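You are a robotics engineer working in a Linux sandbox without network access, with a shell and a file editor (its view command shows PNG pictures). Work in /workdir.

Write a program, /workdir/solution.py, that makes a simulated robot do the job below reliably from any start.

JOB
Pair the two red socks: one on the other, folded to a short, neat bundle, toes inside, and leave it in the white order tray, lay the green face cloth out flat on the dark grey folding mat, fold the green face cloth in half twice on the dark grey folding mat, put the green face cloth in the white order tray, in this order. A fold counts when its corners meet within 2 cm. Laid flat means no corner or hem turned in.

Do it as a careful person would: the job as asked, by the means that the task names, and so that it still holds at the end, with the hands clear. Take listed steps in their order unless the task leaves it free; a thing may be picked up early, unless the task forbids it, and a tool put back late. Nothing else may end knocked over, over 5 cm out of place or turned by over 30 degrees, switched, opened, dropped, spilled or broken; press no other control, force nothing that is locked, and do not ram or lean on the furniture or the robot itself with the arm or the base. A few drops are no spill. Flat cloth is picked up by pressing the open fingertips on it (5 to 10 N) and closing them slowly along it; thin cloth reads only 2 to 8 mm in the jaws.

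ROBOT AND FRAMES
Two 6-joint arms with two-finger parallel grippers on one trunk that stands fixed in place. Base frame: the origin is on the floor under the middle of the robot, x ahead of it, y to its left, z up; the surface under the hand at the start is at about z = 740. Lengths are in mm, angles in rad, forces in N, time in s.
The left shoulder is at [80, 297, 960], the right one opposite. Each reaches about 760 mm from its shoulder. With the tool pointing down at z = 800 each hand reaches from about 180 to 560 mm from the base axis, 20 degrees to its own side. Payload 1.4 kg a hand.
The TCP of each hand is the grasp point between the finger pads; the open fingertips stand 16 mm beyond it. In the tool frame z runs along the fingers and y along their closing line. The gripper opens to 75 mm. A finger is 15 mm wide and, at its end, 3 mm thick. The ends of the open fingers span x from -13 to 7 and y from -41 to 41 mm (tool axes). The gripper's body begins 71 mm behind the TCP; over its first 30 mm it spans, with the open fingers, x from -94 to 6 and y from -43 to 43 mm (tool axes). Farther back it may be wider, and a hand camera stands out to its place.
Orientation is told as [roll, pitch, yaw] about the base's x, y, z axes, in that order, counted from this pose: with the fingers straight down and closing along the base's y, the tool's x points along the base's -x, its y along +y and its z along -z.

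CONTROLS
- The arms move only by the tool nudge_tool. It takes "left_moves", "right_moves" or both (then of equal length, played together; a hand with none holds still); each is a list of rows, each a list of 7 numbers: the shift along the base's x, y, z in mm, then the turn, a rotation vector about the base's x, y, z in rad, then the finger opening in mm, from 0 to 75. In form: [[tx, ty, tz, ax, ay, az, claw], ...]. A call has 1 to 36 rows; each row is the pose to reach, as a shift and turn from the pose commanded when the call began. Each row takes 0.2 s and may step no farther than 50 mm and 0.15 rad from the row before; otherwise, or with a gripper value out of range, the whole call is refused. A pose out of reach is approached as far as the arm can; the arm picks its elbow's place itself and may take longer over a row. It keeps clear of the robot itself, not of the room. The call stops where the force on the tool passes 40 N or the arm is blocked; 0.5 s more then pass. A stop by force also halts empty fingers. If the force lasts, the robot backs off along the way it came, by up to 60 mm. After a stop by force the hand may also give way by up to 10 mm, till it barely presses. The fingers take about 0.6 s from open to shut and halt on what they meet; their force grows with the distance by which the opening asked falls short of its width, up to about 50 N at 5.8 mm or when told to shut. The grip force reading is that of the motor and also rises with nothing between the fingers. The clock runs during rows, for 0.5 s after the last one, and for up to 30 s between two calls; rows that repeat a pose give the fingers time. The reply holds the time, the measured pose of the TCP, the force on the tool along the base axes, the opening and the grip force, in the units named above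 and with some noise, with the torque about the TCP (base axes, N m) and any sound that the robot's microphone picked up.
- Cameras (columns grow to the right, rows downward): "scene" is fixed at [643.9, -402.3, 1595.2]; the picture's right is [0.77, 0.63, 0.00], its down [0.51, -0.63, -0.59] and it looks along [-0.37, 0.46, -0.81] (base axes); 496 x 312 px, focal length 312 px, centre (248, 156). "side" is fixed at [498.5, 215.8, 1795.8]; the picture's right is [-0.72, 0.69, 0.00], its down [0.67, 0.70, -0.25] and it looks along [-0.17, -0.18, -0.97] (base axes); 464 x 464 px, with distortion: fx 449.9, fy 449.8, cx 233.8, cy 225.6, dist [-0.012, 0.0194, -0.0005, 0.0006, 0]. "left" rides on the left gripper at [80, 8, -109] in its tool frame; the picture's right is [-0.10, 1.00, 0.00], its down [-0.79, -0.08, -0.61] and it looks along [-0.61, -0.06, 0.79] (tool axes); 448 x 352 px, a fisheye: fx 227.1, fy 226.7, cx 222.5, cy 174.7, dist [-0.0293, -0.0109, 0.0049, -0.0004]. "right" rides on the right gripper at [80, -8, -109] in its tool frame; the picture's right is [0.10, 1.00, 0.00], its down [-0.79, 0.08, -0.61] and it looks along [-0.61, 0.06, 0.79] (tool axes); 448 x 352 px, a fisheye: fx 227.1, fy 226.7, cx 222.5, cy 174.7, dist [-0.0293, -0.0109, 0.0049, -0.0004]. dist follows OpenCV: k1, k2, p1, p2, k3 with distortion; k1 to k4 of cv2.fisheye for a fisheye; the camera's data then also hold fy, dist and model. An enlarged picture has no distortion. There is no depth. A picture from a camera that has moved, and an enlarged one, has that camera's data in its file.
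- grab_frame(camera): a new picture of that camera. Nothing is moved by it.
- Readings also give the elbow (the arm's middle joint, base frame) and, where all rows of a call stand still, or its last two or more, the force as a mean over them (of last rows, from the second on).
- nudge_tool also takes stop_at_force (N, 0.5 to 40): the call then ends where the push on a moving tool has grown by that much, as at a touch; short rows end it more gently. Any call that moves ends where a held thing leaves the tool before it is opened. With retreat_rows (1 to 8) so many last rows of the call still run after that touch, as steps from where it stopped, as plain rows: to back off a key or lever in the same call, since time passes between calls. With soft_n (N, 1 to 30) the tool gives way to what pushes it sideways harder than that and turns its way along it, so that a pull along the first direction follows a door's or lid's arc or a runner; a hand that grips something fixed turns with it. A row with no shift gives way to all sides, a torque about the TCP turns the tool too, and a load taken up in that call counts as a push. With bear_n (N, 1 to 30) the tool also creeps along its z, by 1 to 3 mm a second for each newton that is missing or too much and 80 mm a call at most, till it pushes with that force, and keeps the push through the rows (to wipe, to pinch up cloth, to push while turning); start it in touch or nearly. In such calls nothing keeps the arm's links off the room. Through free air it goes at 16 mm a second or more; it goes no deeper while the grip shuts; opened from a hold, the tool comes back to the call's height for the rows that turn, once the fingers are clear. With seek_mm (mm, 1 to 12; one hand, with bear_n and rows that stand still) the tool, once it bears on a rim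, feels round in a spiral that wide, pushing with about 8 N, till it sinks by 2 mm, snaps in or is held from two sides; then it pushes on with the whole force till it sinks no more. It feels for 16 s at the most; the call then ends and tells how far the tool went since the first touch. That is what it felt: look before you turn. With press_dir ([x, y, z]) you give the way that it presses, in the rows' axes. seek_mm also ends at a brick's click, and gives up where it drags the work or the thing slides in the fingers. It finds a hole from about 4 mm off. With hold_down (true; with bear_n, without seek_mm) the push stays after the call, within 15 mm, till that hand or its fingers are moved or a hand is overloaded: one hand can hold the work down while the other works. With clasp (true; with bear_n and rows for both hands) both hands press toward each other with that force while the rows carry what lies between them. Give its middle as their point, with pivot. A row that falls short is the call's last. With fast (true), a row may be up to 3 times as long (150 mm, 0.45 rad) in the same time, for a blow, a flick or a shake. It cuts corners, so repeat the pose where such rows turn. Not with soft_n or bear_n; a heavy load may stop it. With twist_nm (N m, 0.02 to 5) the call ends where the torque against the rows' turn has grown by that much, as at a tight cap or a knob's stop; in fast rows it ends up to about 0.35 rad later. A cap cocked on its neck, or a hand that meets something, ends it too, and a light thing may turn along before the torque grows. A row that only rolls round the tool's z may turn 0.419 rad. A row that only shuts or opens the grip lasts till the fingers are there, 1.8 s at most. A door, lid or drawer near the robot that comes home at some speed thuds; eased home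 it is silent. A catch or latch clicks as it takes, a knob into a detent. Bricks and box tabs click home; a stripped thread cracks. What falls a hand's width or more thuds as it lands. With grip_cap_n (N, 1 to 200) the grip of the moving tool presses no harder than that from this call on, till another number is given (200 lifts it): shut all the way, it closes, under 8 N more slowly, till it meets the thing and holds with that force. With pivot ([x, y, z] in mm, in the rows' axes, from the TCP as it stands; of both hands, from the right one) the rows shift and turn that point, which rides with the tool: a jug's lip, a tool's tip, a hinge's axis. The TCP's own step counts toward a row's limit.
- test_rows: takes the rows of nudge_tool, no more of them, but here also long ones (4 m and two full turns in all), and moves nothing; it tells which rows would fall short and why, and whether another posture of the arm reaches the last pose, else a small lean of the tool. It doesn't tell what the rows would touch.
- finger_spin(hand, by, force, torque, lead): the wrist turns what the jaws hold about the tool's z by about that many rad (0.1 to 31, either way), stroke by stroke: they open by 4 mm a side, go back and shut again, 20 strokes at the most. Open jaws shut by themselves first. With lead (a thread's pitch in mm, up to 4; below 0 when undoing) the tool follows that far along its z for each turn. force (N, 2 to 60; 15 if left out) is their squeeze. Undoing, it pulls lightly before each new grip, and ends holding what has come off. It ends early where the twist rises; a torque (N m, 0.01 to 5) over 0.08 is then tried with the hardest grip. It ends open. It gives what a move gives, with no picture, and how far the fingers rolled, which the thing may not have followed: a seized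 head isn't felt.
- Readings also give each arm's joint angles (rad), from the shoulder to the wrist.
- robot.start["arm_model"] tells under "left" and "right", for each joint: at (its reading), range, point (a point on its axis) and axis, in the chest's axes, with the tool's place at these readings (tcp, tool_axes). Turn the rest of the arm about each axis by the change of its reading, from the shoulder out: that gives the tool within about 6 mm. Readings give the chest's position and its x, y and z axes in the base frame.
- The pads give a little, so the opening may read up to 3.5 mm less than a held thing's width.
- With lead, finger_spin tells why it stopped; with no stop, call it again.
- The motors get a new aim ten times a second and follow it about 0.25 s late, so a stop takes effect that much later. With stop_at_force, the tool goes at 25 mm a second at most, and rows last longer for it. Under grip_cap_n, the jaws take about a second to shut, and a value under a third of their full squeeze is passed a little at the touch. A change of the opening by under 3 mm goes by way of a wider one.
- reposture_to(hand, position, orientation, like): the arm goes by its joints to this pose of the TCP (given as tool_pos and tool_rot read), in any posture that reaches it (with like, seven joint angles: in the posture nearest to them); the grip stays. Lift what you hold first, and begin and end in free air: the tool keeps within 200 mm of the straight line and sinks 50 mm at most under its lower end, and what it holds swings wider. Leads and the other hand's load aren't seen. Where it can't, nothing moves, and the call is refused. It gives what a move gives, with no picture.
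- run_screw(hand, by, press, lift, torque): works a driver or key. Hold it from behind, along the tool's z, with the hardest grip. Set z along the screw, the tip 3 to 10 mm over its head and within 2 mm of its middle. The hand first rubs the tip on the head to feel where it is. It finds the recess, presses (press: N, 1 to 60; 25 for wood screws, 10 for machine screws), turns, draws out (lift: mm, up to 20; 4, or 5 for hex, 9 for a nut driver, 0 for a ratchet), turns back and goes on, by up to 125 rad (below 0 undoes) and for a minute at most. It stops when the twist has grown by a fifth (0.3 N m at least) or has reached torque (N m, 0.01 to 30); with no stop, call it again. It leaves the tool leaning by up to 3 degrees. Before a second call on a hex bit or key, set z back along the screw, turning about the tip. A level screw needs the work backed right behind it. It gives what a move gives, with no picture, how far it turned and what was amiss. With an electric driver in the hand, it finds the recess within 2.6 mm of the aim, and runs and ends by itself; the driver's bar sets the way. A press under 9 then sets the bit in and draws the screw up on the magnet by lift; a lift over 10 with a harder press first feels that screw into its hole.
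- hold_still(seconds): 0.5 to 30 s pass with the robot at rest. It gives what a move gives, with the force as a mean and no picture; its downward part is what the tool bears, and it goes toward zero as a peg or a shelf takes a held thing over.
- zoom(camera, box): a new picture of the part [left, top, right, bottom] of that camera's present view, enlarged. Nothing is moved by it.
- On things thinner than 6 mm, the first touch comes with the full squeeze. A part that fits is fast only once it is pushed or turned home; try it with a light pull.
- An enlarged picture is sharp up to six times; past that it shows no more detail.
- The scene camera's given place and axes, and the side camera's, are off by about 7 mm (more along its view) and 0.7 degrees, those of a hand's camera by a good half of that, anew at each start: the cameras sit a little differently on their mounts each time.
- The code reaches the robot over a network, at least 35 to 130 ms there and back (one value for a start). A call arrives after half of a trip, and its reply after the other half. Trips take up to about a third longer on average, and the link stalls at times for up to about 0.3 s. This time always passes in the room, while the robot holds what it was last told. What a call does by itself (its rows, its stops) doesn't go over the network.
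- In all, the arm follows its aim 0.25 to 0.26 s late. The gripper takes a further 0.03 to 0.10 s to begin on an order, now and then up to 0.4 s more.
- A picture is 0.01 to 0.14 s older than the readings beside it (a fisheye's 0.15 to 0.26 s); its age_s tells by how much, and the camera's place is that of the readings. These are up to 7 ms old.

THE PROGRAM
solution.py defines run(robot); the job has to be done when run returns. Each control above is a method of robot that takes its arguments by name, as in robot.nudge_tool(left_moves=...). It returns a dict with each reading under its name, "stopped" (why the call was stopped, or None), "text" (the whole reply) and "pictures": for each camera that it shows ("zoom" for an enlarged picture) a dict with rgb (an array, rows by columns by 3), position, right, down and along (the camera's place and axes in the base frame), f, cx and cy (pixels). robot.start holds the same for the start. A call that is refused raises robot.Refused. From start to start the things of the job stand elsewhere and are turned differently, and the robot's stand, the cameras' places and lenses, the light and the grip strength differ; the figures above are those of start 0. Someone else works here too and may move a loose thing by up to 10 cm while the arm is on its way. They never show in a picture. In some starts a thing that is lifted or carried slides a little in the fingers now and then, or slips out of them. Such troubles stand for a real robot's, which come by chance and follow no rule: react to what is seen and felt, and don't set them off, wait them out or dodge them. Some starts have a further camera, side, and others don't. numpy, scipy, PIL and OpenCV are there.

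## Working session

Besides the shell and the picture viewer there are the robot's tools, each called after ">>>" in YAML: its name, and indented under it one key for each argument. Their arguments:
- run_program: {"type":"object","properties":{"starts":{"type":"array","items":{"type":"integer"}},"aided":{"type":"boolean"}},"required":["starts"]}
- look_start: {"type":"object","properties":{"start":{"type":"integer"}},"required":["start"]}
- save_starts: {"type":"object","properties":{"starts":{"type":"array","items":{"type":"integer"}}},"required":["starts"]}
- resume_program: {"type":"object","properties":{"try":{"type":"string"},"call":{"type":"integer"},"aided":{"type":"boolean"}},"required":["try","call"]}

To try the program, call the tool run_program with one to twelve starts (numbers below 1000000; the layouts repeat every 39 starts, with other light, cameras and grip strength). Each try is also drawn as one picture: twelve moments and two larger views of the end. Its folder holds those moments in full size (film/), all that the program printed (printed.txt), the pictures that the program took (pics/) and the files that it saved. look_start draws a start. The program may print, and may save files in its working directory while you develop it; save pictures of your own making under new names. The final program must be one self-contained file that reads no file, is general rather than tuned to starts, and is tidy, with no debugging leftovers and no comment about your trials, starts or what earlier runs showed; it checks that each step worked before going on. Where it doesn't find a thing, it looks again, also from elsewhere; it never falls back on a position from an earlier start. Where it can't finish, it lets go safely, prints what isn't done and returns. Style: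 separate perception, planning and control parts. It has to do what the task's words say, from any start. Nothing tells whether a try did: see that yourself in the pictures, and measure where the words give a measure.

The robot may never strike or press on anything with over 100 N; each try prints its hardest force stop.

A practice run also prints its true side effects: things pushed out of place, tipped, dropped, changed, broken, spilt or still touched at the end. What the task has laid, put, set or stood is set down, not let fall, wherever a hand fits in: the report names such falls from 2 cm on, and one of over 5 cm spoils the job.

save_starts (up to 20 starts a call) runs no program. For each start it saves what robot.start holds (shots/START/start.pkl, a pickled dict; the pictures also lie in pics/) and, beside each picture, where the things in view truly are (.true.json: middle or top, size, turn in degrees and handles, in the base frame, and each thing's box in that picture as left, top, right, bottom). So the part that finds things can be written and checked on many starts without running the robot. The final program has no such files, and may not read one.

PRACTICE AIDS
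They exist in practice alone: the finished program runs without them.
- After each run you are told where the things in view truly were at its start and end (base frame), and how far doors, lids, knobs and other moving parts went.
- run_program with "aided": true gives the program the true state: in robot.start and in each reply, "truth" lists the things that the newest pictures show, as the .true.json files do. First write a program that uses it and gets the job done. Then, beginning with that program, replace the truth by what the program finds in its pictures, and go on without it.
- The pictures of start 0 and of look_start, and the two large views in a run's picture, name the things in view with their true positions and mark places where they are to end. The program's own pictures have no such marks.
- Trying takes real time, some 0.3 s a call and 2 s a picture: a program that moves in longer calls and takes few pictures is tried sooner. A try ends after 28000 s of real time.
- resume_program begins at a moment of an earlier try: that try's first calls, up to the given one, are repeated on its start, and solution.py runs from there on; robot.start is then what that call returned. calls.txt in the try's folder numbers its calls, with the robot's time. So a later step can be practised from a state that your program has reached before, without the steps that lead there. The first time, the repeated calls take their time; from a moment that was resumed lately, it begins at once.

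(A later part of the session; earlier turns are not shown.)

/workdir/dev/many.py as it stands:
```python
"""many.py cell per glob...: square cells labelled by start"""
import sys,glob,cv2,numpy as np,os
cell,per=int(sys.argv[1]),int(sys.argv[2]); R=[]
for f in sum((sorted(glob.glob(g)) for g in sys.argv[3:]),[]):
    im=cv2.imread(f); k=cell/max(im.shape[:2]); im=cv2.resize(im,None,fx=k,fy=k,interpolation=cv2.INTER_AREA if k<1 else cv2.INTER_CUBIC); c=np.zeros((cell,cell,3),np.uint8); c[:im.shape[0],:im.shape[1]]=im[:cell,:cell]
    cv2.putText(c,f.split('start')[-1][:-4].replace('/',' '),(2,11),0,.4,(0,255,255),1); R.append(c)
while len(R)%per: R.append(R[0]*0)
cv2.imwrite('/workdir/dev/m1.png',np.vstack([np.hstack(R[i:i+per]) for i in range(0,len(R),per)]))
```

```bash
cd /workdir; for d in runs/053* runs/054* runs/055*; do echo -n "$(basename $d) $(grep -o '^#[0-9]* \[[0-9]*|[0-9]*\]' $d/log.txt | tail -1) ; "; done; echo; for n in 1290 1319 1299; do echo == $n; grep -v "^#\|^drift\|^close_in" runs/055_start$n/log.txt | cut -c1-170; done
```

```text
053_start1095 #349 [632|1932] ; 053_start1096 #257 [419|1782] ; 053_start1098 #298 [481|1863] ; 053_start1101 #258 [440|1694] ; 053_start1107 #502 [849|3308] ; 053_start1112 #264 [417|1715] ; 053_start1116 #415 [674|2268] ; 053_start1120 #512 [818|2356] ; 053_start1121 #393 [628|2289] ; 053_start1124 #273 [429|1819] ; 053_start1129 #229 [377|1675] ; 053_start1130 #230 [383|1735] ; 054_start1172 #425 [753|3315] ; 054_start1175 #384 [684|3379] ; 054_start1178 #328 [546|2599] ; 054_start1180 #260 [425|2165] ; 054_start1182 #389 [622|3350] ; 054_start1184 #277 [505|3404] ; 054_start1186 #266 [452|2290] ; 054_start1188 #355 [620|3323] ; 054_start1191 #340 [586|3304] ; 054_start1193 #231 [373|2801] ; 054_start1196 #229 [389|2567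] ; 054_start1203 #231 [388|2315] ; 055_start1290 #335 [506|2485] ; 055_start1299 #319 [484|2148] ; 055_start1308 #279 [450|2119] ; 055_start1319 #381 [592|2474] ; 
== 1290
== LOOK 1 call 21 [a19.6 293x121 s318][a19.5 293x120 s317] at [290.6  80.8] tray [428. 366.]
== DO stack 1.9 l[320.9 199.1]y0l4>[472.4 178.9]y0 r[207.  -17.5]y-40l-32>[358.9 -37.7]y-40 edges l[321.  219.1]>[472.5 198.9] r[194.7 -33.2]>[346.6 -53.5]
SETBACK the fabric is not in the fingers
== LOOK 2 call 41 [a19.5 293x120 s317][a18.5 287x117 s308] at [441.8  60.5] tray [428. 366.]
== DO stack 1.9 l[315.8 197.9]y0l4>[472.5 178.8]y0 r[206.5 -17.6]y-35l-32>[358.9 -37.5]y-35 edges l[316.6 217.9]>[472.8 198.8] r[195.1 -34. ]>[346.6 -53.3]
== LOOK 3 call 60 [a22.2 291x125 s315] at [440.7  67.3] tray [428. 366.]
== ABOVE a21.9 293x120 at [439.7  61.3] off [-1.  -5.9]
== DO toe 0.0 l[369.5 -32.1]y-50l8>[447.6  58.1]y-30 edges l[346.4 -51.2]>[462.4  84.2]
== LOOK 4 call 84 [a16.4 212x99 s206] at [455.3  88.4] tray [428. 366.]
== ABOVE a15.8 211x96 at [455.2  87.9] off [-0.2 -0.5]
== DO cuff 0.1 l[463.2 158.7]y0l4>[431.4  13.5]y-25 edges l[464.6 190.7]>[418.7 -15.9]
== LOOK 5 call 106 [a9.6 109x102 s136] at [443.9  38.8] tray [428. 366.]
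== ABOVE a8.4 111x93 at [443.2  38. ] off [-0.7 -0.7]
== DO stow 0.1 l[441.4  32.5]y-25l8>[523.1 361.6]y0 edges l[422.7 -10.6]>[523.8 314.6]
tray_shift [0. 0. 0.]
== LOOK 6 call 131 [a9.2 116x93 s129] at [510.7 375.9] tray [428. 366.]
== ABOVE a8.9 107x97 at [511.7 372.8] off [ 1.  -3.1]
== LOOK 7 call 142 176 131 189 157 t29 d6355 m-192 y-12 at [ 374.8 -196.2] tray [428. 366.]
== DO drag -0.5 l[ 419.2 -162.5]y-75l32>[405.9 170.4]y-5 edges l[ 442.6 -156.9]>[408.  194.3]
== LOOK 8 call 160 248 279 254 269 t46 d3619 m-29 y13 at [391.   47.5] tray [428. 366.]
== ABOVE 249 291 255 262 t47 d3388 at [394.2  41.9] off [ 3.2 -5.6]
== DO lay_out -2.0 l[474.8 188.2]y-80l4>[279.2 202.8]y-75 r[497.4 -60.1]y90l20>[279.2 -43.2]y80 edges l[498.5 191.9]>[255.2 202.8] r[521.4 -58.7]>[255.2 -43.2]
== LOOK 9 call 189 281 280 280 280 t3 d36 m-3 y-2 at [406.1  74.5] tray [428. 366.]
== ABOVE 280 282 282 282 t3 d22 at [406.4  72.5] off [ 0.2 -2. ]
== DO f1 1.7 l[525.  194.2]y-90l16>[291.3 195.4]y-90 r[520.9 -55.6]y85l28>[288.4 -54.2]y90 edges l[549.  193.5]>[267.3 196. ] r[544.9 -56.2]>[264.5 -53.5]
place [398.2  79.7] 2.0017749099704734 lead [0. 0. 0.] tilts [1, 1]
aim [ 3. -3.] 0.002
aim [4. 4.] 0.007
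== LOOK 10 call 217 140 290 137 281 t7 d1390 m15 y-1 at [335.  73.] tray [428. 366.]
== ABOVE 142 298 141 282 t4 d573 at [340.2  66.8] off [ 5.2 -6.2]
== DO spread 0.0 l[313.8 -27.3]y-50l4>[314.2  79.7]y-85 edges l[264.  -70.7]>[248.2  79.8]
SETBACK the fabric is not in the fingers
== LOOK 11 call 239 141 290 138 275 t6 d1415 m4 y-6 at [329.7  66.3] tray [428. 366.]
== DO lay_out -2.1 l[293.6 192.4]y-90l12>[279.2 202.8]y-75 r[271.6 -51.9]y80l12>[279.2 -43.2]y80 edges l[269.6 192.9]>[255.2 202.8] r[247.9 -48.1]>[255.2 -43.2]
== LOOK 12 call 264 148 269 137 287 t20 d1961 m14 y6 at [327.5  89.8] tray [428. 366.]
== DO lay_out -0.9 l[284.  216.1]y-90l8>[279.2 202.8]y-80 r[277.9 -33.3]y85l12>[279.2 -43.2]y80 edges l[260. 216.]>[255.2 202.8] r[253.9 -32.2]>[255.2 -43.2]
== LOOK 13 call 290 280 281 280 281 t5 d20 m-1 y4 at [400.   84.6] tray [428. 366.]
== ABOVE 279 283 283 283 t4 d0 at [400.7  82.9] off [ 0.6 -1.7]
== DO f1 2.0 l[514.2 215.8]y-90l4>[279.9 195.5]y-80 r[519.9 -35.4]y85l32>[289.5 -55.2]y95 edges l[538.1 217.4]>[255.9 193.9] r[543.8 -33.9]>[265.5 -56.7]
place [398.2  79.7] 2.0017749099704734 lead [0. 0. 0.] tilts [1, 1]
aim [ 9. -5.] 0.003
aim [9. 3.] 0.006
== LOOK 14 call 316 137 289 140 279 t7 d1494 m16 y2 at [336.5  80.2] tray [428. 366.]
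== ABOVE 141 294 141 284 t4 d1080 at [340.5  73. ] off [ 4.  -7.3]
== DO f2 0.9 r[336.8 193.4]y20l40>[341.2 -53.4]y-15 edges r[336.2 217.4]>[341.8 -77.4]
place [398.2  79.7] 2.0017749099704734 lead [0. 0. 0.] tilts [1.0]
aim [ 3. 15.] 0.010
STORY 506s stack !not in the stack toe cuff stow drag lay_out f1 REJECT spread !not in the lay_out lay_out f1 f2 FAIL(time) ['fold the face cloth in half twice', 'put the
== 1319
== LOOK 1 call 22 [a19.4 292x120 s314][a19.4 292x119 s313] at [290.9  81.1] tray [402. 350.]
== DO stack 2.4 l[321.2 197.1]y-15l-12>[471. 177.]y-15 r[208.  -17.6]y-35l-32>[359.4 -36.8]y-35 edges l[321.4 217.1]>[471. 197.] r[195.9 -33.5]>[347.3 -52.7]
SETBACK the fabric is not in the fingers
== LOOK 2 call 41 [a19.4 292x119 s313][a18.1 271x122 s305] at [441.4  61.1] tray [402. 350.]
== DO stack 2.6 l[314.3 191. ]y0l4>[472.5 177.2]y0 r[208.5 -10.7]y-20l-28>[362.6 -39.3]y-20 edges l[313.7 211. ]>[472.9 197.2] r[201.1 -29.3]>[356.7 -58.4]
== LOOK 3 call 62 [a20.2 292x120 s311] at [441.5  62.8] tray [402. 350.]
== ABOVE a20.7 293x119 at [440.3  59.2] off [-1.2 -3.6]
== DO toe 0.0 l[369.4 -30. ]y-50l8>[451.2  58.5]y-35 edges l[345.8 -48.5]>[467.1  84. ]
== LOOK 4 call 85 [a14.6 209x95 s200] at [462.5  90.9] tray [402. 350.]
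== ABOVE a14.6 209x94 at [462.2  90. ] off [-0.2 -0.9]
== DO cuff 0.1 l[469.8 162.3]y0l4>[440.2  20.7]y-25 edges l[470.  194.3]>[426.9  -8.5]
== LOOK 5 call 108 [a7.9 100x93 s116] at [453.4  46.6] tray [402. 350.]
== ABOVE a7.8 102x91 at [452.4  47. ] off [-1.   0.3]
== DO stow 0.1 l[450.   42.9]y-25l8>[497.1 349.6]y0 edges l[430.5   0.1]>[499.2 302.6]
tray_shift [0. 0. 0.]
== LOOK 6 call 133 [a7.6 101x93 s120] at [491.2 365.3] tray [402. 350.]
== ABOVE a7.8 102x92 at [491.4 365.5] off [0.2 0.2]
== LOOK 7 call 144 182 216 172 170 t31 d6514 m-222 y-18 at [ 318.5 -203.3] tray [402. 350.]
== DO drag -1.4 l[ 422.9 -144.8]y-20l24>[424.5 151.6]y-20 edges l[ 431.1 -122.3]>[431.3 174.6]
== LOOK 8 call 162 279 288 271 234 t28 d281 m-100 y25 at [372.7  -4.3] tray [402. 350.]
== ABOVE 282 290 271 237 t30 d192 at [374.3  -5.3] off [ 1.6 -1. ]
== DO lay_out -2.0 l[415.7 163.2]y-70l4>[279.2 187.2]y-80 r[513.7 -62.3]y95l36>[279.7 -58.8]y75 edges l[438.2 171.6]>[255.2 187.2] r[535.5 -52.2]>[255.7 -58.8]
== LOOK 9 call 191 279 279 280 275 t4 d0 m4 y-1 at [391.6  59.6] tray [402. 350.]
== ABOVE 280 280 281 277 t4 d0 at [392.5  59.6] off [0.8 0.1]
== DO f1 2.2 l[505.9 183.3]y-95l8>[272.9 177.5]y-80 r[511.1 -65.1]y90l32>[279.3 -67.6]y85 edges l[529.9 183.2]>[248.9 177.5] r[535.  -65.2]>[255.3 -67.5]
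place [398.4  64.4] 2.2001105967083747 lead [0. 0. 0.] tilts [1, 1]
aim [25. -4.] 0.014
aim [12.  8.] 0.004
== LOOK 10 call 217 134 286 154 282 t10 d987 m0 y5 at [317.4  64.2] tray [402. 350.]
== ABOVE 138 295 156 285 t10 d422 at [321.4  63.3] off [ 4.  -0.9]
== DO spread 0.1 l[310.4 -34.7]y-40l4>[314.4  64.3]y-85 edges l[268.  -85.3]>[248.4  64.2]
SETBACK stopped in row 3 (left hand): the held thing left the tool; the commanded pose is now the measured one
== LOOK 11 call 237 134 283 154 278 t10 d948 m-1 y2 at [315.1  58.8] tray [402. 350.]
== DO lay_out -2.3 l[356.3 181.5]y-85l8>[279.2 187.2]y-80 r[371.7 -65.4]y95l12>[279.7 -58.8]y80 edges l[380.3 182.5]>[255.2 187.2] r[395.5 -62.5]>[255.7 -58.8]
== LOOK 12 call 262 138 294 148 290 t17 d1259 m-1 y-2 at [332.1  64.8] tray [402. 350.]
== DO lay_out -1.2 l[382.9 176.3]y-95l8>[279.2 187.2]y-80 r[366.5 -65.3]y80l12>[279.7 -58.8]y80 edges l[406.8 173.9]>[255.2 187.2] r[390.1 -69.8]>[255.7 -58.8]
== LOOK 13 call 285 160 268 92 271 t13 d2103 m11 y15 at [333.4  66.1] tray [402. 350.]
== DO lay_out -1.3 l[332.8 192. ]y-75l8>[279.2 187.2]y-80 r[398.6 -24.3]y105l16>[279.7 -58.8]y80 edges l[356.2 197.5]>[255.2 187.2] r[421.4 -16.9]>[255.7 -58.8]
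== LOOK 14 call 311 198 276 192 281 t6 d145 m8 y-1 at [356.3  63.5] tray [402. 350.]
== DO lay_out -2.2 l[425.3 186. ]y-85l8>[279.2 187.2]y-75 r[428.9 -60.2]y85l8>[279.7 -58.8]y80 edges l[449.3 187.6]>[255.2 187.2] r[452.9 -61. ]>[255.7 -58.8]
== LOOK 15 call 336 277 278 278 279 t4 d37 m-1 y-3 at [398.8  59.8] tray [402. 350.]
== ABOVE 278 279 278 281 t5 d33 at [399.6  59.4] off [ 0.8 -0.4]
== DO f1 1.8 l[520.2 177.3]y-95l12>[290.6 184.3]y-90 r[509.3 -69.5]y85l28>[278.9 -64.2]y85 edges l[544.2 176.1]>[266.6 185.4] r[533.3 -70.7]>[254.9 -63. ]
place [398.4  64.4] 2.2001105967083747 lead [0. 0. 0.] tilts [1, 1]
aim [13.  0.] 0.006
aim [9. 6.] 0.006
== LOOK 16 call 362 137 281 139 280 t4 d644 m9 y-2 at [333.  68.] tray [402. 350.]
== ABOVE 141 295 145 286 t3 d294 at [336.3  68.2] off [3.2 0.2]
== DO f2 1.0 r[337.3 188.8]y20l40>[332.4 -59.7]y-20 edges r[337.6 212.8]>[332.1 -83.7]
place [398.4  64.4] 2.2001105967083747 lead [0. 0. 0.] tilts [1.0]
aim [ 1. 17.] 0.009
STORY 592s stack !not in the stack toe cuff stow drag lay_out f1 spread !stopped in row 3 (left h lay_out lay_out lay_out lay_out f1 f2 FAIL(time) ['fold the face cloth i
== 1299
== LOOK 1 call 22 [a19.2 291x119 s313][a19.2 291x119 s316] at [588.3 112.5] tray [496. 416.]
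== DO stack 0.6 l[618.4 228.5]y0l24>[468. 250.]y0 r[503.1  17.8]y125l8>[352.6  37.8]y125 edges l[618.5 248.5]>[468. 270.] r[486.3   7. ]>[335.7  27. ]
== LOOK 2 call 42 [a20.7 290x124 s312] at [436.7 136.3] tray [496. 416.]
== ABOVE a21.2 297x121 at [434.1 132.1] off [-2.6 -4.2]
== DO toe 0.0 l[359.7  42.6]y-55l4>[451.3 137.7]y-30 edges l[334.7  26. ]>[466.2 163.8]
== LOOK 3 call 64 [a14.8 201x97 s193] at [459.3 164.6] tray [496. 416.]
== ABOVE a14.6 208x94 at [458.6 164.4] off [-0.6 -0.3]
== DO cuff 0.1 l[462.  232.8]y0l4>[438.1  92.7]y-20 edges l[460.9 264.7]>[425.7  63.2]
== LOOK 4 call 87 [a8.7 106x98 s113] at [449.5 115.3] tray [496. 416.]
== ABOVE a8.2 109x91 at [448.  114.6] off [-1.5 -0.7]
== DO stow 0.2 l[447.3 112.4]y-25l8>[591.  413.8]y0 edges l[429.1  69.1]>[591.  366.8]
tray_shift [0. 0. 0.]
== LOOK 5 call 112 [a8.8 106x99 s126] at [587.3 418.9] tray [496. 416.]
== ABOVE a8.6 103x98 at [591.7 413.5] off [ 4.4 -5.4]
snagged False
== LOOK 6 call 135 183 219 194 138 t26 d5950 m-196 y-16 at [ 502.9 -124.4] tray [496. 416.]
== DO drag -0.9 l[543.8 -55.4]y-20l32>[422.3 212.4]y10 edges l[550.6 -32.4]>[416.8 235.7]
== LOOK 7 call 153 197 281 175 276 t41 d5384 m-53 y28 at [431.1  86.3] tray [496. 416.]
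== DO lay_out -2.1 l[442.7 235.7]y-70l4>[324.6 246.9]y-90 r[526.2   8.6]y85l40>[324.4   0.9]y80 edges l[465.  244.5]>[300.6 246.9] r[548.6  17. ]>[300.4   0.9]
SETBACK the fabric is not in the fingers
== LOOK 8 call 172 203 281 188 267 t38 d4819 m-54 y27 at [435.5  85.9] tray [496. 416.]
== DO lay_out -1.9 l[453.6 237.8]y-65l4>[324.6 246.9]y-85 r[531.7  10.2]y80l40>[324.4   0.9]y75 edges l[475.6 247.2]>[300.6 246.9] r[554.2  18.5]>[300.4   0.9]
SETBACK the fabric is not in the fingers
== LOOK 9 call 191 200 288 206 256 t36 d4995 m-54 y26 at [439.2  85.9] tray [496. 416.]
== DO lay_out -1.5 l[463.6 237.5]y-65l4>[324.6 246.9]y-85 r[531.8   5.2]y85l40>[324.4   0.9]y80 edges l[485.2 247.9]>[300.6 246.9] r[554.8  12.1]>[300.4   0.9]
SETBACK the fabric is not in the fingers
== LOOK 10 call 210 212 287 207 253 t32 d4926 m-53 y24 at [442.3  85.1] tray [496. 416.]
== DO lay_out -1.3 l[470.5 237.7]y-65l4>[324.6 246.9]y-85 r[537.5   5.3]y80l40>[324.4   0.9]y80 edges l[492.3 247.7]>[300.6 246.9] r[560.4  12.5]>[300.4   0.9]
== LOOK 11 call 235 275 280 281 280 t5 d40 m3 y-1 at [442.6 114.4] tray [496. 416.]
== ABOVE 277 281 281 281 t4 d46 at [444.5 113.3] off [ 1.9 -1. ]
== DO f1 1.8 l[564.2 234.2]y-60l28>[327.7 233.4]y-115 r[557.8 -12.8]y70l36>[328.  -13.9]y105 edges l[586.8 242. ]>[305.3 242. ] r[581.2 -18. ]>[304.4 -18.3]
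place [443.5 123.9] 1.8975035855641167 lead [0. 0. 0.] tilts [1, 1]
aim [ 7. -3.] 0.002
aim [14.  3.] 0.004
== LOOK 12 call 261 140 284 139 275 t6 d1482 m5 y0 at [379.4 114.6] tray [496. 416.]
== ABOVE 144 293 141 279 t6 d865 at [382.5 110.8] off [ 3.1 -3.8]
== DO f2 0.6 l[378.8 229.7]y5l8>[382.9 -14.3]y-5 edges l[378.2 253.7]>[383.5 -38.3]
place [443.5 123.9] 1.8975035855641167 lead [0. 0. 0.] tilts [1.0]
aim [1. 2.] 0.020
== LOOK 13 call 286 146 138 146 153 t9 d1907 m-10 y5 at [377.   36.7] tray [496. 416.]
== ABOVE 145 144 145 156 t6 d798 at [380.5  33.8] off [ 3.5 -2.9]
== DO draw_in 0.2 l[356.2  71.7]y0l4>[410. 456.]y0 edges l[356.9 108.7]>[410. 493.]
tray_shift [0. 0. 0.]
== LOOK 14 call 310 149 144 140 153 t7 d1817 m-205 y1 at [424.1 423.6] tray [496. 416.]
== ABOVE 148 143 144 152 t7 d1038 at [426.5 415.8] off [ 2.4 -7.9]
== LOOK 15 call 321 [a8.8 106x99 s126] at [587.3 418.9] tray [496. 416.]
STORY 484s stack toe cuff stow strip drag lay_out !not in the lay_out !not in the lay_out !not in the lay_out f1 f2 draw_in OK
```

```bash
cd /workdir; python dev/many.py 215 7 'runs/055_start1290/s*.png' 'runs/055_start1319/s*.png'
```

```text
(no output)
```

View /workdir/dev/m1.png

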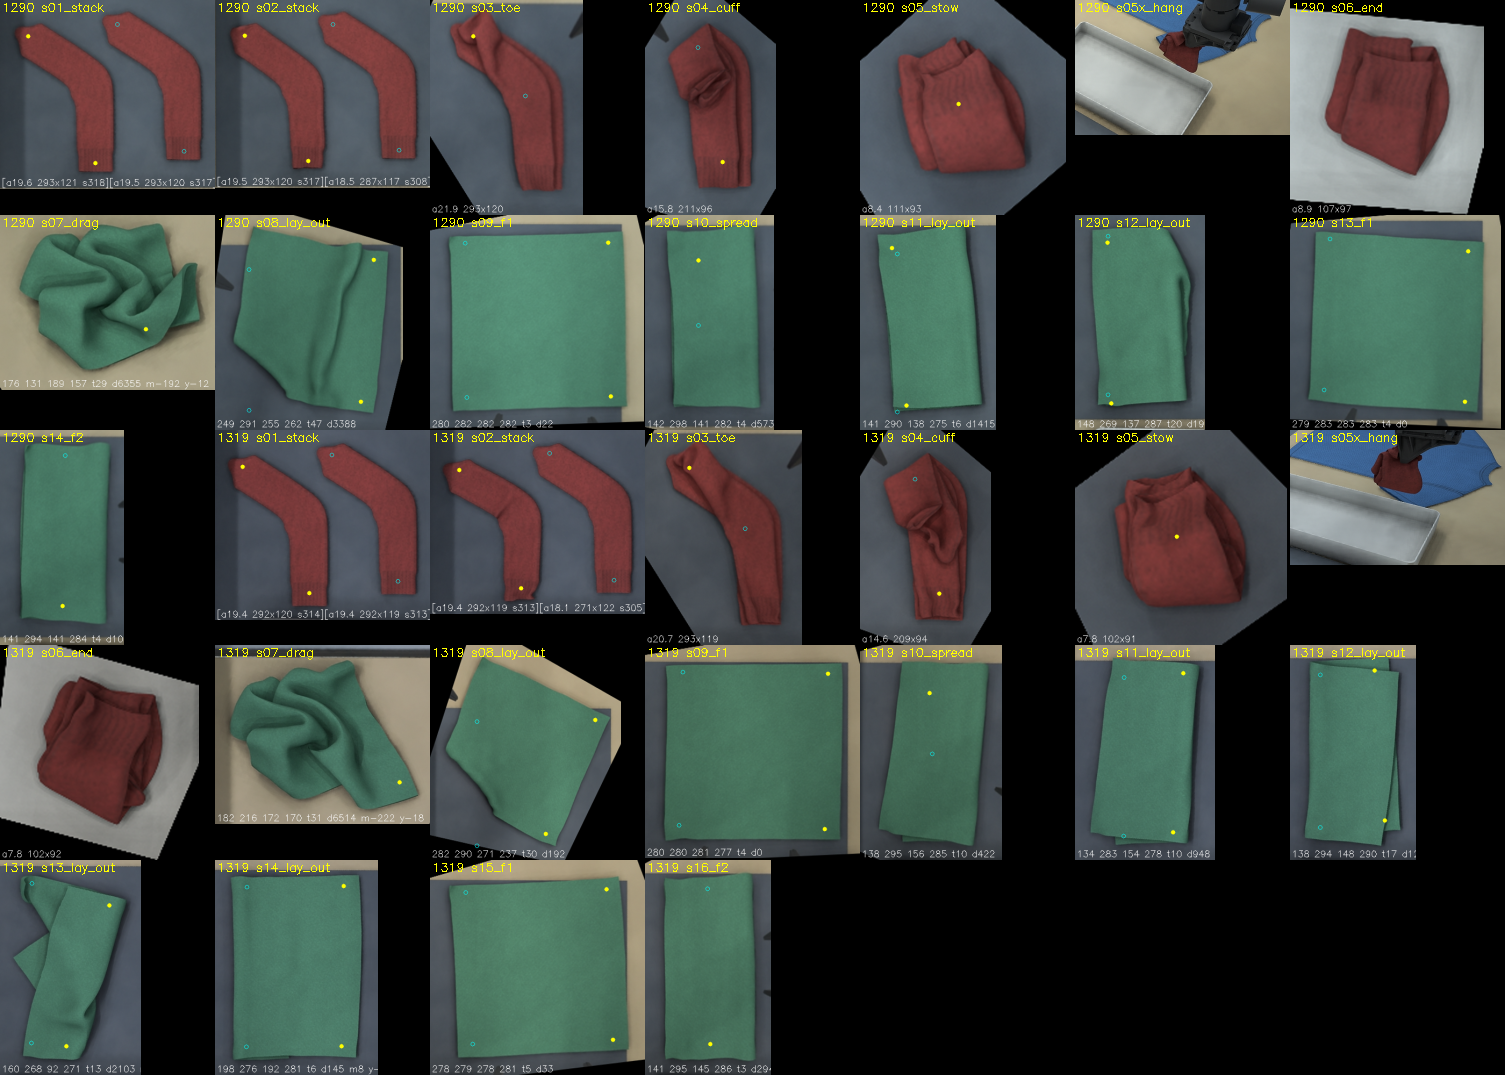

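```bash
cd /workdir; sed -n '/DO stack/,/SETBACK/p' runs/055_start1290/log.txt | head -14 | cut -c1-200; sed -n '/DO stack/,/SETBACK/p' runs/055_start1319/log.txt | head -14| cut -c1-200; echo; sed -n '/DO stack/,/LOOK/p' runs/055_start1308/log.txt | head -14| cut -c1-200; echo;  sed -n '/LOOK 7 /,/LOOK 9/p' runs/055_start1299/log.txt | cut -c1-200; echo; sed -n '/DO spread/,/SETBACK/p' runs/055_start1290/log.txt | cut -c1-200;  sed -n '/DO spread/,/SETBACK/p' runs/055_start1319/log.txt | cut -c1-200
```

```text
== DO stack 1.9 l[320.9 199.1]y0l4>[472.4 178.9]y0 r[207.  -17.5]y-40l-32>[358.9 -37.7]y-40 edges l[321.  219.1]>[472.5 198.9] r[194.7 -33.2]>[346.6 -53.5]
#23 [36|65] nudge  L15 [320.5 216.5 820.1] Fz=1.0 g=29.2/0 R15 [198.7 -30.  818.1] Fz=2.8 g=29.3/0
drift [ 0. -4.] 0.010
drift [1. 1.] 0.005
#26 [38|69] nudge  L3 [322.5 211.2 768.5] Fz=2.5 g=29.2/0 R3 [198.9 -28.9 770.1] Fz=1.8 g=29.3/0
#27 [39|72] nudge  L2 [320.5 210.8 745.3] Fz=2.7 g=29.2/0 R2 [196.9 -29.6 748.9] Fz=4.5 g=29.4/1
close_in l [ 1.5  1.6 24.6] > [-0.5  1.3  1.4] r [ 0.2 -1.3 23.5] > [-1.7 -1.9  2.3]
#28 [40|77] nudge  L4 [318.8 211.3 740.4] Fz=6.0 g=29.5/0 R4 [196.7 -30.  748.2] Fz=9.7 g=29.3/0
#29 [42|108] nudge {'grip_cap_n': 200} L7 [313.1 193.2 740.3] Fz=7.5 g=2.4/26 R7 [205.1 -14.9 748.7] Fz=7.2 g=1.5/27
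#30 [43|132] nudge {'grip_cap_n': 45} L2 [313.7 192.7 741.6] Fz=3.7 g=2.2/55 R2 [206.4 -13.2 749.9] Fz=1.6 g=1.3/55
#31 [44|158] nudge  L3 [310.  190.6 764.4] Fz=-3.0 g=2.2/55 R3 [210.  -10.4 775.7] Fz=-1.6 g=1.2/55
#32 [45|168] nudge  L3 [318.1 198.7 758.1] Fz=2.9 g=2.2/55 R3 [202.2 -16.4 767.2] Fz=2.0 g=1.2/55
#33 [47|185] nudge  L5 [307.8 206.6 800.8] Fz=-3.6 g=30.2/0 R5 [212.9 -40.  803. ] Fz=-3.7 g=29.8/0
#34 [50|190] nudge  L14 [262.  496.9 937.6] Fz=-1.8 g=40.4/0 R14 [ 259.5 -497.3  939.6] Fz=-2.1 g=39.6/0
== DO stack 2.4 l[321.2 197.1]y-15l-12>[471. 177.]y-15 r[208.  -17.6]y-35l-32>[359.4 -36.8]y-35 edges l[321.4 217.1]>[471. 197.] r[195.9 -33.5]>[347.3 -52.7]
#24 [38|68] nudge  L15 [327.2 214.1 820.4] Fz=1.3 g=28.9/0 R15 [202.8 -29.8 816.1] Fz=1.4 g=29.0/0
drift [-1.  0.] 0.003
drift [1. 1.] 0.004
#27 [40|73] nudge  L3 [327.  213.5 769.1] Fz=2.3 g=28.9/0 R3 [203.2 -28.4 769. ] Fz=1.3 g=29.0/0
#28 [41|76] nudge  L2 [325.5 212.  746.6] Fz=2.0 g=28.9/0 R2 [200.6 -29.7 750.2] Fz=4.5 g=29.5/0
close_in l [ 3.   2.4 24.6] > [1.5 0.9 2.1] r [ 2.5  0.1 22.4] > [-0.1 -1.2  3.6]
#29 [42|83] nudge  L4 [326.3 211.1 743.2] Fz=6.7 g=28.9/0 R4 [200.3 -29.7 749.9] Fz=9.8 g=29.3/0
#30 [45|106] nudge {'grip_cap_n': 200} L7 [316.4 190.8 743.7] Fz=4.5 g=2.4/57 R7 [204.8 -13.5 749.8] Fz=7.3 g=0.2/44
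#31 [46|114] nudge {'grip_cap_n': 45} L2 [315.8 190.7 744.3] Fz=1.2 g=2.4/57 R2 [207.8 -10.2 751. ] Fz=3.1 g=0.2/44
#32 [47|123] nudge  L3 [314.8 199.  749.1] Fz=-3.9 g=2.4/57 R3 [203.7 -15.5 759.6] Fz=-3.6 g=0.2/44
#33 [48|131] nudge  L5 [322.9 199.3 801.1] Fz=-2.7 g=30.0/0 R5 [218.4 -33.2 803. ] Fz=-2.9 g=29.7/0
#34 [52|136] nudge  L14 [260.7 498.4 939.7] Fz=-0.9 g=40.0/0 R14 [ 259.6 -499.1  938.3] Fz=-2.4 g=40.3/0
SETBACK the fabric is not in the fingers

== DO stack 1.8 l[321.  47.]y0l8>[471.2  27. ]y0 r[ 207.9 -167.5]y-35l-32>[ 359.  -186.3]y-35 edges l[321.1  67. ]>[471.4  47. ] r[ 195.9 -183.4]>[ 346.9 -202.2]
#24 [38|68] nudge  L15 [321.2  59.5 821.2] Fz=2.2 g=28.8/0 R15 [ 201.5 -180.2  818.5] Fz=2.1 g=28.2/0
drift [ 0. -2.] 0.005
drift [-3.  0.] 0.005
#27 [39|73] nudge  L3 [321.   58.2 770.9] Fz=1.6 g=28.8/0 R3 [ 197.8 -180.4  769.9] Fz=2.4 g=28.2/0
#28 [40|76] nudge  L2 [320.8  58.8 745.5] Fz=2.8 g=28.8/0 R2 [ 195.5 -180.6  749. ] Fz=5.2 g=28.5/1
close_in l [-0.  -1.3 26.7] > [-0.2 -0.7  1.2] r [ 1.1 -1.1 23.3] > [-1.2 -1.3  2.4]
#29 [42|84] nudge  L4 [321.3  58.6 742.4] Fz=10.4 g=28.8/0 R4 [ 195.8 -180.7  748.6] Fz=7.9 g=28.5/0
#30 [44|108] nudge {'grip_cap_n': 200} L7 [318.8  48.8 741.9] Fz=9.1 g=2.3/54 R7 [ 202.6 -163.   748.5] Fz=6.1 g=2.1/8
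#31 [45|123] nudge {'grip_cap_n': 45} L2 [319.4  47.9 743.3] Fz=3.2 g=2.3/54 R2 [ 202.1 -161.7  749.3] Fz=3.2 g=1.4/54
#32 [46|141] nudge  L3 [315.6  47.2 763.5] Fz=-3.1 g=2.3/54 R3 [ 208.1 -156.8  773.3] Fz=-3.3 g=1.4/54
#33 [51|202] nudge  L20 [465.9  29.4 752.4] Fz=-1.5 g=2.1/54 R20 [ 354.5 -187.3  764.4] Fz=-0.6 g=1.1/54
#34 [52|209] nudge  L1 [471.3  26.3 758.7] Fz=-3.0 g=2.1/54 R1 [ 358.  -187.1  764.8] Fz=2.5 g=1.1/54
close_in l [-5.6  3.2 -7.6] > [-0.3  0.2 -1.3] r [-3.7  0.4  4.4] > [-0.2  0.6  4.8]

== LOOK 7 call 153 197 281 175 276 t41 d5384 m-53 y28 at [431.1  86.3] tray [496. 416.]
== DO lay_out -2.1 l[442.7 235.7]y-70l4>[324.6 246.9]y-90 r[526.2   8.6]y85l40>[324.4   0.9]y80 edges l[465.  244.5]>[300.6 246.9] r[548.6  17. ]>[300.4   0.9]
#155 [264|1544] nudge  L18 [461.6 245.  823.2] Fz=1.8 g=33.1/0 R18 [538.1  -0.5 827.1] Fz=1.2 g=33.4/0
drift [ 2. -4.] 0.016
drift [ 6. -5.] 0.008
#158 [265|1550] nudge  L3 [462.4 243.6 772.4] Fz=1.0 g=33.1/0 R3 [543.6   1.1 772.8] Fz=0.4 g=33.4/0
#159 [266|1553] nudge  L2 [460.7 235.8 746.2] Fz=2.4 g=33.1/0 R2 [548.6   3.7 748.1] Fz=1.4 g=33.4/0
close_in l [ 2.2  6.3 28.7] > [ 0.5 -1.5  2.4] r [-5.  -1.1 25.9] > [0.  1.5 1.2]
#160 [268|1558] nudge  L4 [461.2 235.2 741.4] Fz=8.0 g=32.9/0 R4 [550.2   5.4 742.9] Fz=7.1 g=33.4/0
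#161 [270|1567] nudge {'grip_cap_n': 200} L7 [456.9 233.3 743.6] Fz=9.6 g=6.2/14 R7 [539.3  10.4 743.8] Fz=7.3 g=0.0/42
#162 [271|1572] nudge {'grip_cap_n': 45} L3 [451.  229.8 747.5] Fz=4.3 g=2.4/55 R3 [540.1  10.5 747. ] Fz=0.3 g=0.0/42
#163 [272|1576] nudge  L3 [461.5 230.7 765.4] Fz=0.9 g=2.4/55 R3 [551.6  13.3 769.9] Fz=0.7 g=0.0/42
#164 [274|1583] nudge  L5 [457.3 235.8 800.6] Fz=-2.2 g=29.6/0 R5 [548.3 -12.5 792.2] Fz=-1.5 g=29.9/0
#165 [278|1588] nudge  L17 [259.8 495.6 932.2] Fz=-3.3 g=39.7/0 R17 [ 263.2 -498.3  940.7] Fz=-2.3 g=39.8/0
SETBACK the fabric is not in the fingers
#166 [279|1590] nudge  L1 [260.1 495.5 932.8] Fz=-3.5 g=39.7/0 R1 [ 262.7 -497.8  941.2] Fz=-0.6 g=39.8/0
#167 [280|1591] nudge  L4 [260.2 495.6 933. ] Fz=-1.4 g=39.7/0 R4 [ 262.2 -498.2  941.3] Fz=-1.0 g=39.8/0
== LOOK 8 call 172 203 281 188 267 t38 d4819 m-54 y27 at [435.5  85.9] tray [496. 416.]
== DO lay_out -1.9 l[453.6 237.8]y-65l4>[324.6 246.9]y-85 r[531.7  10.2]y80l40>[324.4   0.9]y75 edges l[475.6 247.2]>[300.6 246.9] r[554.2  18.5]>[300.4   0.9]
#174 [288|1607] nudge  L18 [472.4 245.1 826.7] Fz=1.5 g=33.3/0 R18 [544.    5.4 828.6] Fz=1.7 g=32.5/0
drift [ 2. -4.] 0.007
drift [ 6. -5.] 0.007
#177 [289|1611] nudge  L3 [471.  244.3 774. ] Fz=2.4 g=33.3/0 R3 [546.3   1.4 768.3] Fz=0.6 g=32.5/0
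#178 [290|1614] nudge  L2 [472.5 242.4 744.9] Fz=1.6 g=33.3/0 R2 [556.7   4.1 751.9] Fz=0.9 g=32.5/0
close_in l [ 0.5  3.6 30.3] > [2.  1.7 1.2] r [-7.7 -0.9 21.5] > [2.7 1.8 5.1]
#179 [292|1620] nudge  L4 [473.2 240.9 741.1] Fz=7.4 g=33.3/0 R4 [556.1   3.5 742.3] Fz=6.6 g=32.9/0
#180 [293|1630] nudge {'grip_cap_n': 200} L7 [464.1 237.5 741.7] Fz=9.6 g=4.7/13 R7 [546.1   9.2 743. ] Fz=6.3 g=0.8/0
#181 [295|1636] nudge {'grip_cap_n': 45} L3 [463.9 237.1 742.6] Fz=4.3 g=2.5/48 R3 [546.5   9.2 746.4] Fz=-1.0 g=0.8/0
#182 [296|1641] nudge  L3 [472.3 238.2 760.2] Fz=1.2 g=2.4/49 R3 [556.2  10.5 769.3] Fz=0.6 g=0.8/0
#183 [297|1646] nudge  L5 [467.8 242.7 794.4] Fz=-2.3 g=29.8/0 R5 [552.4 -13.1 794.7] Fz=-0.5 g=29.4/0
#184 [302|1653] nudge  L17 [260.3 495.4 932.3] Fz=-3.0 g=39.6/0 R17 [ 257.3 -500.4  936.9] Fz=-0.9 g=40.5/0
SETBACK the fabric is not in the fingers
#185 [303|1654] nudge  L1 [259.5 495.3 933.3] Fz=-3.7 g=39.6/0 R1 [ 257.1 -500.6  939.1] Fz=-2.2 g=40.5/0
#186 [304|1656] nudge  L4 [260.1 495.9 933.8] Fz=-1.9 g=39.6/0 R4 [ 257.3 -500.2  939.1] Fz=-2.5 g=40.5/0
== LOOK 9 call 191 200 288 206 256 t36 d4995 m-54 y26 at [439.2  85.9] tray [496. 416.]

== DO spread 0.0 l[313.8 -27.3]y-50l4>[314.2  79.7]y-85 edges l[264.  -70.7]>[248.2  79.8]
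#223 [349|1978] nudge  L18 [299.7 -38.5 823.5] Fz=1.8 g=34.4/0
drift [-1. -5.] 0.007
#225 [351|1981] nudge  L3 [300.7 -44.3 768.8] Fz=1.7 g=34.4/0
#226 [352|1983] nudge  L2 [301.4 -45.7 750.1] Fz=3.2 g=34.4/0
close_in l [ 0.9 -1.1 25.5] > [ 1.6 -2.4  6.8]
#227 [353|1988] nudge  L4 [300.1 -46.  746.8] Fz=9.5 g=34.4/0
#228 [355|1997] nudge {'grip_cap_n': 200} L7 [302.6 -42.2 745.9] Fz=9.7 g=3.8/7
#229 [356|2001] nudge {'grip_cap_n': 45} L2 [304.4 -41.5 747.2] Fz=5.2 g=0.0/34
#230 [357|2006] nudge  L3 [296.9 -42.  753. ] Fz=-0.8 g=0.0/34
#231 [359|2011] nudge  L5 [296.1 -40.7 799.8] Fz=-2.2 g=30.3/0
#232 [363|2015] nudge  L17 [256.3 499.5 939.2] Fz=-2.5 g=40.1/0
SETBACK the fabric is not in the fingers
== DO spread 0.1 l[310.4 -34.7]y-40l4>[314.4  64.3]y-85 edges l[268.  -85.3]>[248.4  64.2]
#223 [362|1765] nudge  L17 [300.1 -50.2 825. ] Fz=1.9 g=34.7/0
drift [ 2. -1.] 0.006
#225 [364|1768] nudge  L3 [300.7 -51.4 771.4] Fz=1.0 g=34.7/0
#226 [366|1771] nudge  L2 [300.7 -51.1 748.9] Fz=4.1 g=33.5/0
close_in l [-0.8 -2.7 28.1] > [-0.8 -2.4  5.6]
#227 [367|1776] nudge  L4 [300.2 -50.4 747. ] Fz=9.1 g=33.5/0
#228 [369|1785] nudge {'grip_cap_n': 200} L7 [303.3 -47.9 746.2] Fz=10.9 g=0.6/4
#229 [370|1789] nudge {'grip_cap_n': 45} L2 [304.9 -47.3 747.4] Fz=6.1 g=0.5/2
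#230 [372|1795] nudge  L3 [300.  -52.6 759. ] Fz=0.6 g=0.1/0 STOP stopped in row 3 (left hand): the held thing left the tool; the commanded pose is now the 
SETBACK stopped in row 3 (left hand): the held thing left the tool; the commanded pose is now the measured one
```

```bash
cd /workdir; sed -n '/LOOK 9 /,/LOOK 10/p' runs/055_start1319/log.txt | cut -c1-200; python dev/many.py 300 5 'runs/055_start1319/a09*.png' 'runs/055_start1319/s10*.png' 'runs/055_start1319/a15*.png' 'runs/055_start1308/s1[0-2]*.png' 'runs/055_start1308/i*.png' 'runs/055_start1299/s1[2-4]*.png' 'runs/055_start1299/i*.png'
```

```text
== LOOK 9 call 191 279 279 280 275 t4 d0 m4 y-1 at [391.6  59.6] tray [402. 350.]
#193 [318|1648] nudge  L17 [ 335.1  145.4 1051.9] Fz=-2.0 g=40.0/0
#196 [322|1654] nudge  L16 [262.7 498.7 948.3] Fz=2.8 g=40.0/0
== ABOVE 280 280 281 277 t4 d0 at [392.5  59.6] off [0.8 0.1]
== DO f1 2.2 l[505.9 183.3]y-95l8>[272.9 177.5]y-80 r[511.1 -65.1]y90l32>[279.3 -67.6]y85 edges l[529.9 183.2]>[248.9 177.5] r[535.  -65.2]>[255.3 -67.5]
place [398.4  64.4] 2.2001105967083747 lead [0. 0. 0.] tilts [1, 1]
#197 [327|1662] nudge  L18 [504.  190.  815.6] Fz=0.3 g=33.0/0 R18 [515.6 -72.9 826. ] Fz=0.6 g=33.0/0
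drift [ 0. -3.] 0.006
drift [0. 3.] 0.004
#200 [328|1666] nudge  L3 [519.8 184.7 769.1] Fz=0.4 g=33.0/0 R3 [525.7 -67.3 771.2] Fz=1.0 g=33.0/0
#201 [330|1668] nudge  L2 [521.8 179.8 747.9] Fz=0.5 g=33.0/0 R2 [526.8 -60.4 750.2] Fz=0.5 g=33.0/0
close_in l [-2.5  5.8 24.5] > [-0.5  1.   3.4] r [-1.8 -5.1 24.4] > [-0.8  1.7  3.4]
#202 [331|1674] nudge  L4 [521.1 178.5 740.8] Fz=6.5 g=33.0/0 R4 [527.4 -60.3 745.5] Fz=7.8 g=33.0/0
#203 [333|1683] nudge {'grip_cap_n': 200} L7 [514.  179.1 741.3] Fz=7.3 g=4.5/8 R7 [521.8 -55.9 746.1] Fz=6.7 g=3.3/12
#204 [335|1689] nudge {'grip_cap_n': 45} L2 [512.5 179.2 744. ] Fz=1.7 g=2.8/55 R2 [519.8 -53.5 747.6] Fz=1.7 g=2.0/57
#205 [336|1694] nudge  L3 [499.3 182.4 761.5] Fz=-1.4 g=2.5/54 R3 [503.3 -52.8 760.7] Fz=-2.4 g=1.9/57
#206 [339|1707] nudge  L12 [304.4 176.5 811. ] Fz=-1.2 g=2.5/54 R12 [309.4 -59.1 807.6] Fz=-1.6 g=1.9/56
aim [25. -4.] 0.014
aim [12.  8.] 0.004
#209 [341|1719] nudge  L5 [299.1 170.9 767.1] Fz=3.6 g=2.5/54 R5 [291.  -51.5 766.8] Fz=1.7 g=1.9/57
#210 [342|1725] nudge  L1 [299.3 171.9 757.2] Fz=4.0 g=2.5/54 R1 [292.8 -50.2 759.2] Fz=3.8 g=1.9/58
close_in l [-0.  -2.1 11.1] > [ 0.2 -1.1  1.2] r [-0.5  1.2 10.8] > [1.3 2.5 3.2]
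#211 [344|1732] nudge  L5 [289.4 180.8 805.6] Fz=-0.8 g=30.3/0 R5 [281.8 -57.  804.4] Fz=-0.9 g=30.6/0
#212 [348|1738] nudge  L16 [257.1 496.8 942. ] Fz=-2.0 g=40.2/0 R16 [ 258.  -498.4  939.2] Fz=-2.5 g=39.5/0
== LOOK 10 call 217 134 286 154 282 t10 d987 m0 y5 at [317.4  64.2] tray [402. 350.]
```

View /workdir/dev/m1.png

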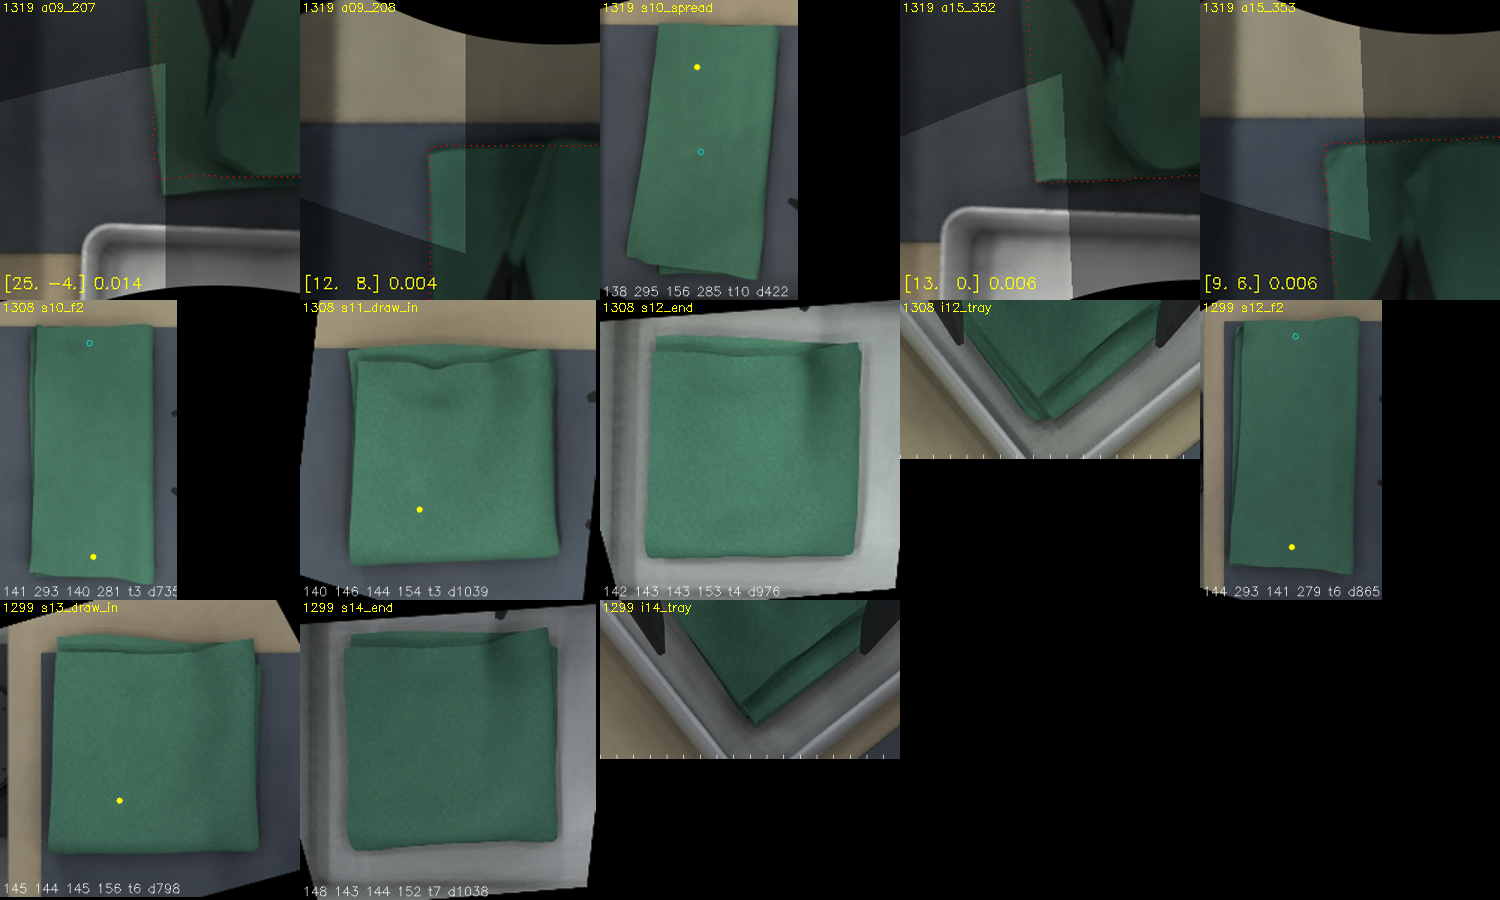

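```bash
cd /workdir; ls runs/055_start1290/film | tr '\n' ' '; grep "DO f2" runs/05[345]*/log.txt | cut -c6-90; python dev/many.py 420 4 'runs/055_start1290/a14*.png' 'runs/055_start1290/film/end*' 'runs/055_start1319/a16*.png' 'runs/055_start1319/film/end*'
```

```text
00_0s.png 01_42s.png 02_69s.png 03_109s.png 04_152s.png 05_199s.png 06_285s.png 07_338s.png 08_387s.png 09_436s.png 10_473s.png 11_506s.png 053_start1096/log.txt:== DO f2 0.7 r[341.  178.8]y20l36>[352.1 -52.8]y-15 edges r[340
053_start1098/log.txt:== DO f2 0.7 l[346.5 197.3]y0l4>[343.7 -41.4]y-5 edges l[346.7 
053_start1101/log.txt:== DO f2 0.8 l[376.1 183.1]y10l8>[377.1 -57. ]y-10 edges l[375.
053_start1107/log.txt:== DO f2 0.9 r[335.2 199.5]y25l40>[358.9 -36.9]y-10 edges r[333
053_start1112/log.txt:== DO f2 0.1 r[331.9  34. ]y0l8>[ 332.6 -203.8]y0 edges r[332.1
053_start1116/log.txt:== DO f2 0.4 r[319.   88.8]y-5l12>[ 309.9 -147.3]y0 edges r[319
053_start1116/log.txt:== DO f2 0.1 r[339.3  71.6]y0l12>[ 344.4 -162.5]y0 edges r[339.
053_start1120/log.txt:== DO f2 0.5 r[381.3 137.4]y10l36>[380.5 -95. ]y-10 edges r[381
053_start1120/log.txt:== DO f2 0.6 r[388.5 138.6]y10l40>[389.3 -96.3]y-10 edges r[388
053_start1120/log.txt:== DO f2 0.8 r[396.7 146.9]y15l40>[388.4 -84.8]y-15 edges r[397
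053_start1121/log.txt:== DO f2 0.1 r[348.3  44.6]y0l8>[ 363.4 -195.3]y5 edges r[347.3
053_start1124/log.txt:== DO f2 2.6 l[334.5 197.5]y-30l-24>[337.8 -42.8]y25 edges l[33
053_start1129/log.txt:== DO f2 0.3 r[388.6  93.3]y5l24>[ 387.6 -140.1]y-5 edges r[388
053_start1130/log.txt:== DO f2 0.4 l[329.9 248.1]y0l4>[330.1   8.7]y0 edges l[329.8 2
054_start1172/log.txt:== DO f2 0.3 r[357.3  90.1]y0l24>[ 339.4 -165.7]y-5 edges r[358
054_start1178/log.txt:== DO f2 0.1 r[378.8  67.9]y0l20>[ 374.7 -184.7]y0 edges r[378.
054_start1180/log.txt:== DO f2 0.2 r[357.8  87.7]y5l20>[ 359.1 -167.7]y0 edges r[357.
054_start1186/log.txt:== DO f2 0.3 r[337.4  93.9]y10l20>[ 363.3 -156.2]y5 edges r[334
054_start1188/log.txt:== DO f2 0.6 r[390.  138.7]y10l36>[ 375.4 -115.4]y-15 edges r[3
054_start1193/log.txt:== DO f2 0.5 r[346.4 141.5]y5l36>[ 328.1 -114.8]y-10 edges r[34
054_start1196/log.txt:== DO f2 1.2 r[329.2 208.1]y25l40>[333.1 -45.4]y-20 edges r[328
054_start1203/log.txt:== DO f2 0.9 r[358.  197.1]y25l40>[369.7 -58.9]y-15 edges r[356
055_start1290/log.txt:== DO f2 0.9 r[336.8 193.4]y20l40>[341.2 -53.4]y-15 edges r[336
055_start1299/log.txt:== DO f2 0.6 l[378.8 229.7]y5l8>[382.9 -14.3]y-5 edges l[378.2 
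055_start1308/log.txt:== DO f2 0.0 r[325.5  30. ]y0l4>[ 321.6 -215. ]y0 edges r[325.6
055_start1319/log.txt:== DO f2 1.0 r[337.3 188.8]y20l40>[332.4 -59.7]y-20 edges r[337
```

```bash
cd /workdir; python - <<'EOF'
import cv2,numpy as np
ims=[]
for n in (1290,1319):
    im=cv2.imread(f'/workdir/runs/055_start{n}/film.png'); print(im.shape); h=im.shape[0]; ims.append(im[int(h*0.55):])
cv2.imwrite('/workdir/dev/m1.png',np.vstack(ims))
EOF
ls runs/055_start1290/pics | tail -4; grep -h "^aim" runs/05[345]*/log.txt -B3 | grep -A3 "DO f2" | grep "aim\|DO" | cut -c1-50 | paste - - | head -40
```

```text
(1000, 1280, 3)
(1000, 1280, 3)
369_right.json
369_right.png
370_scene.json
370_scene.png
```

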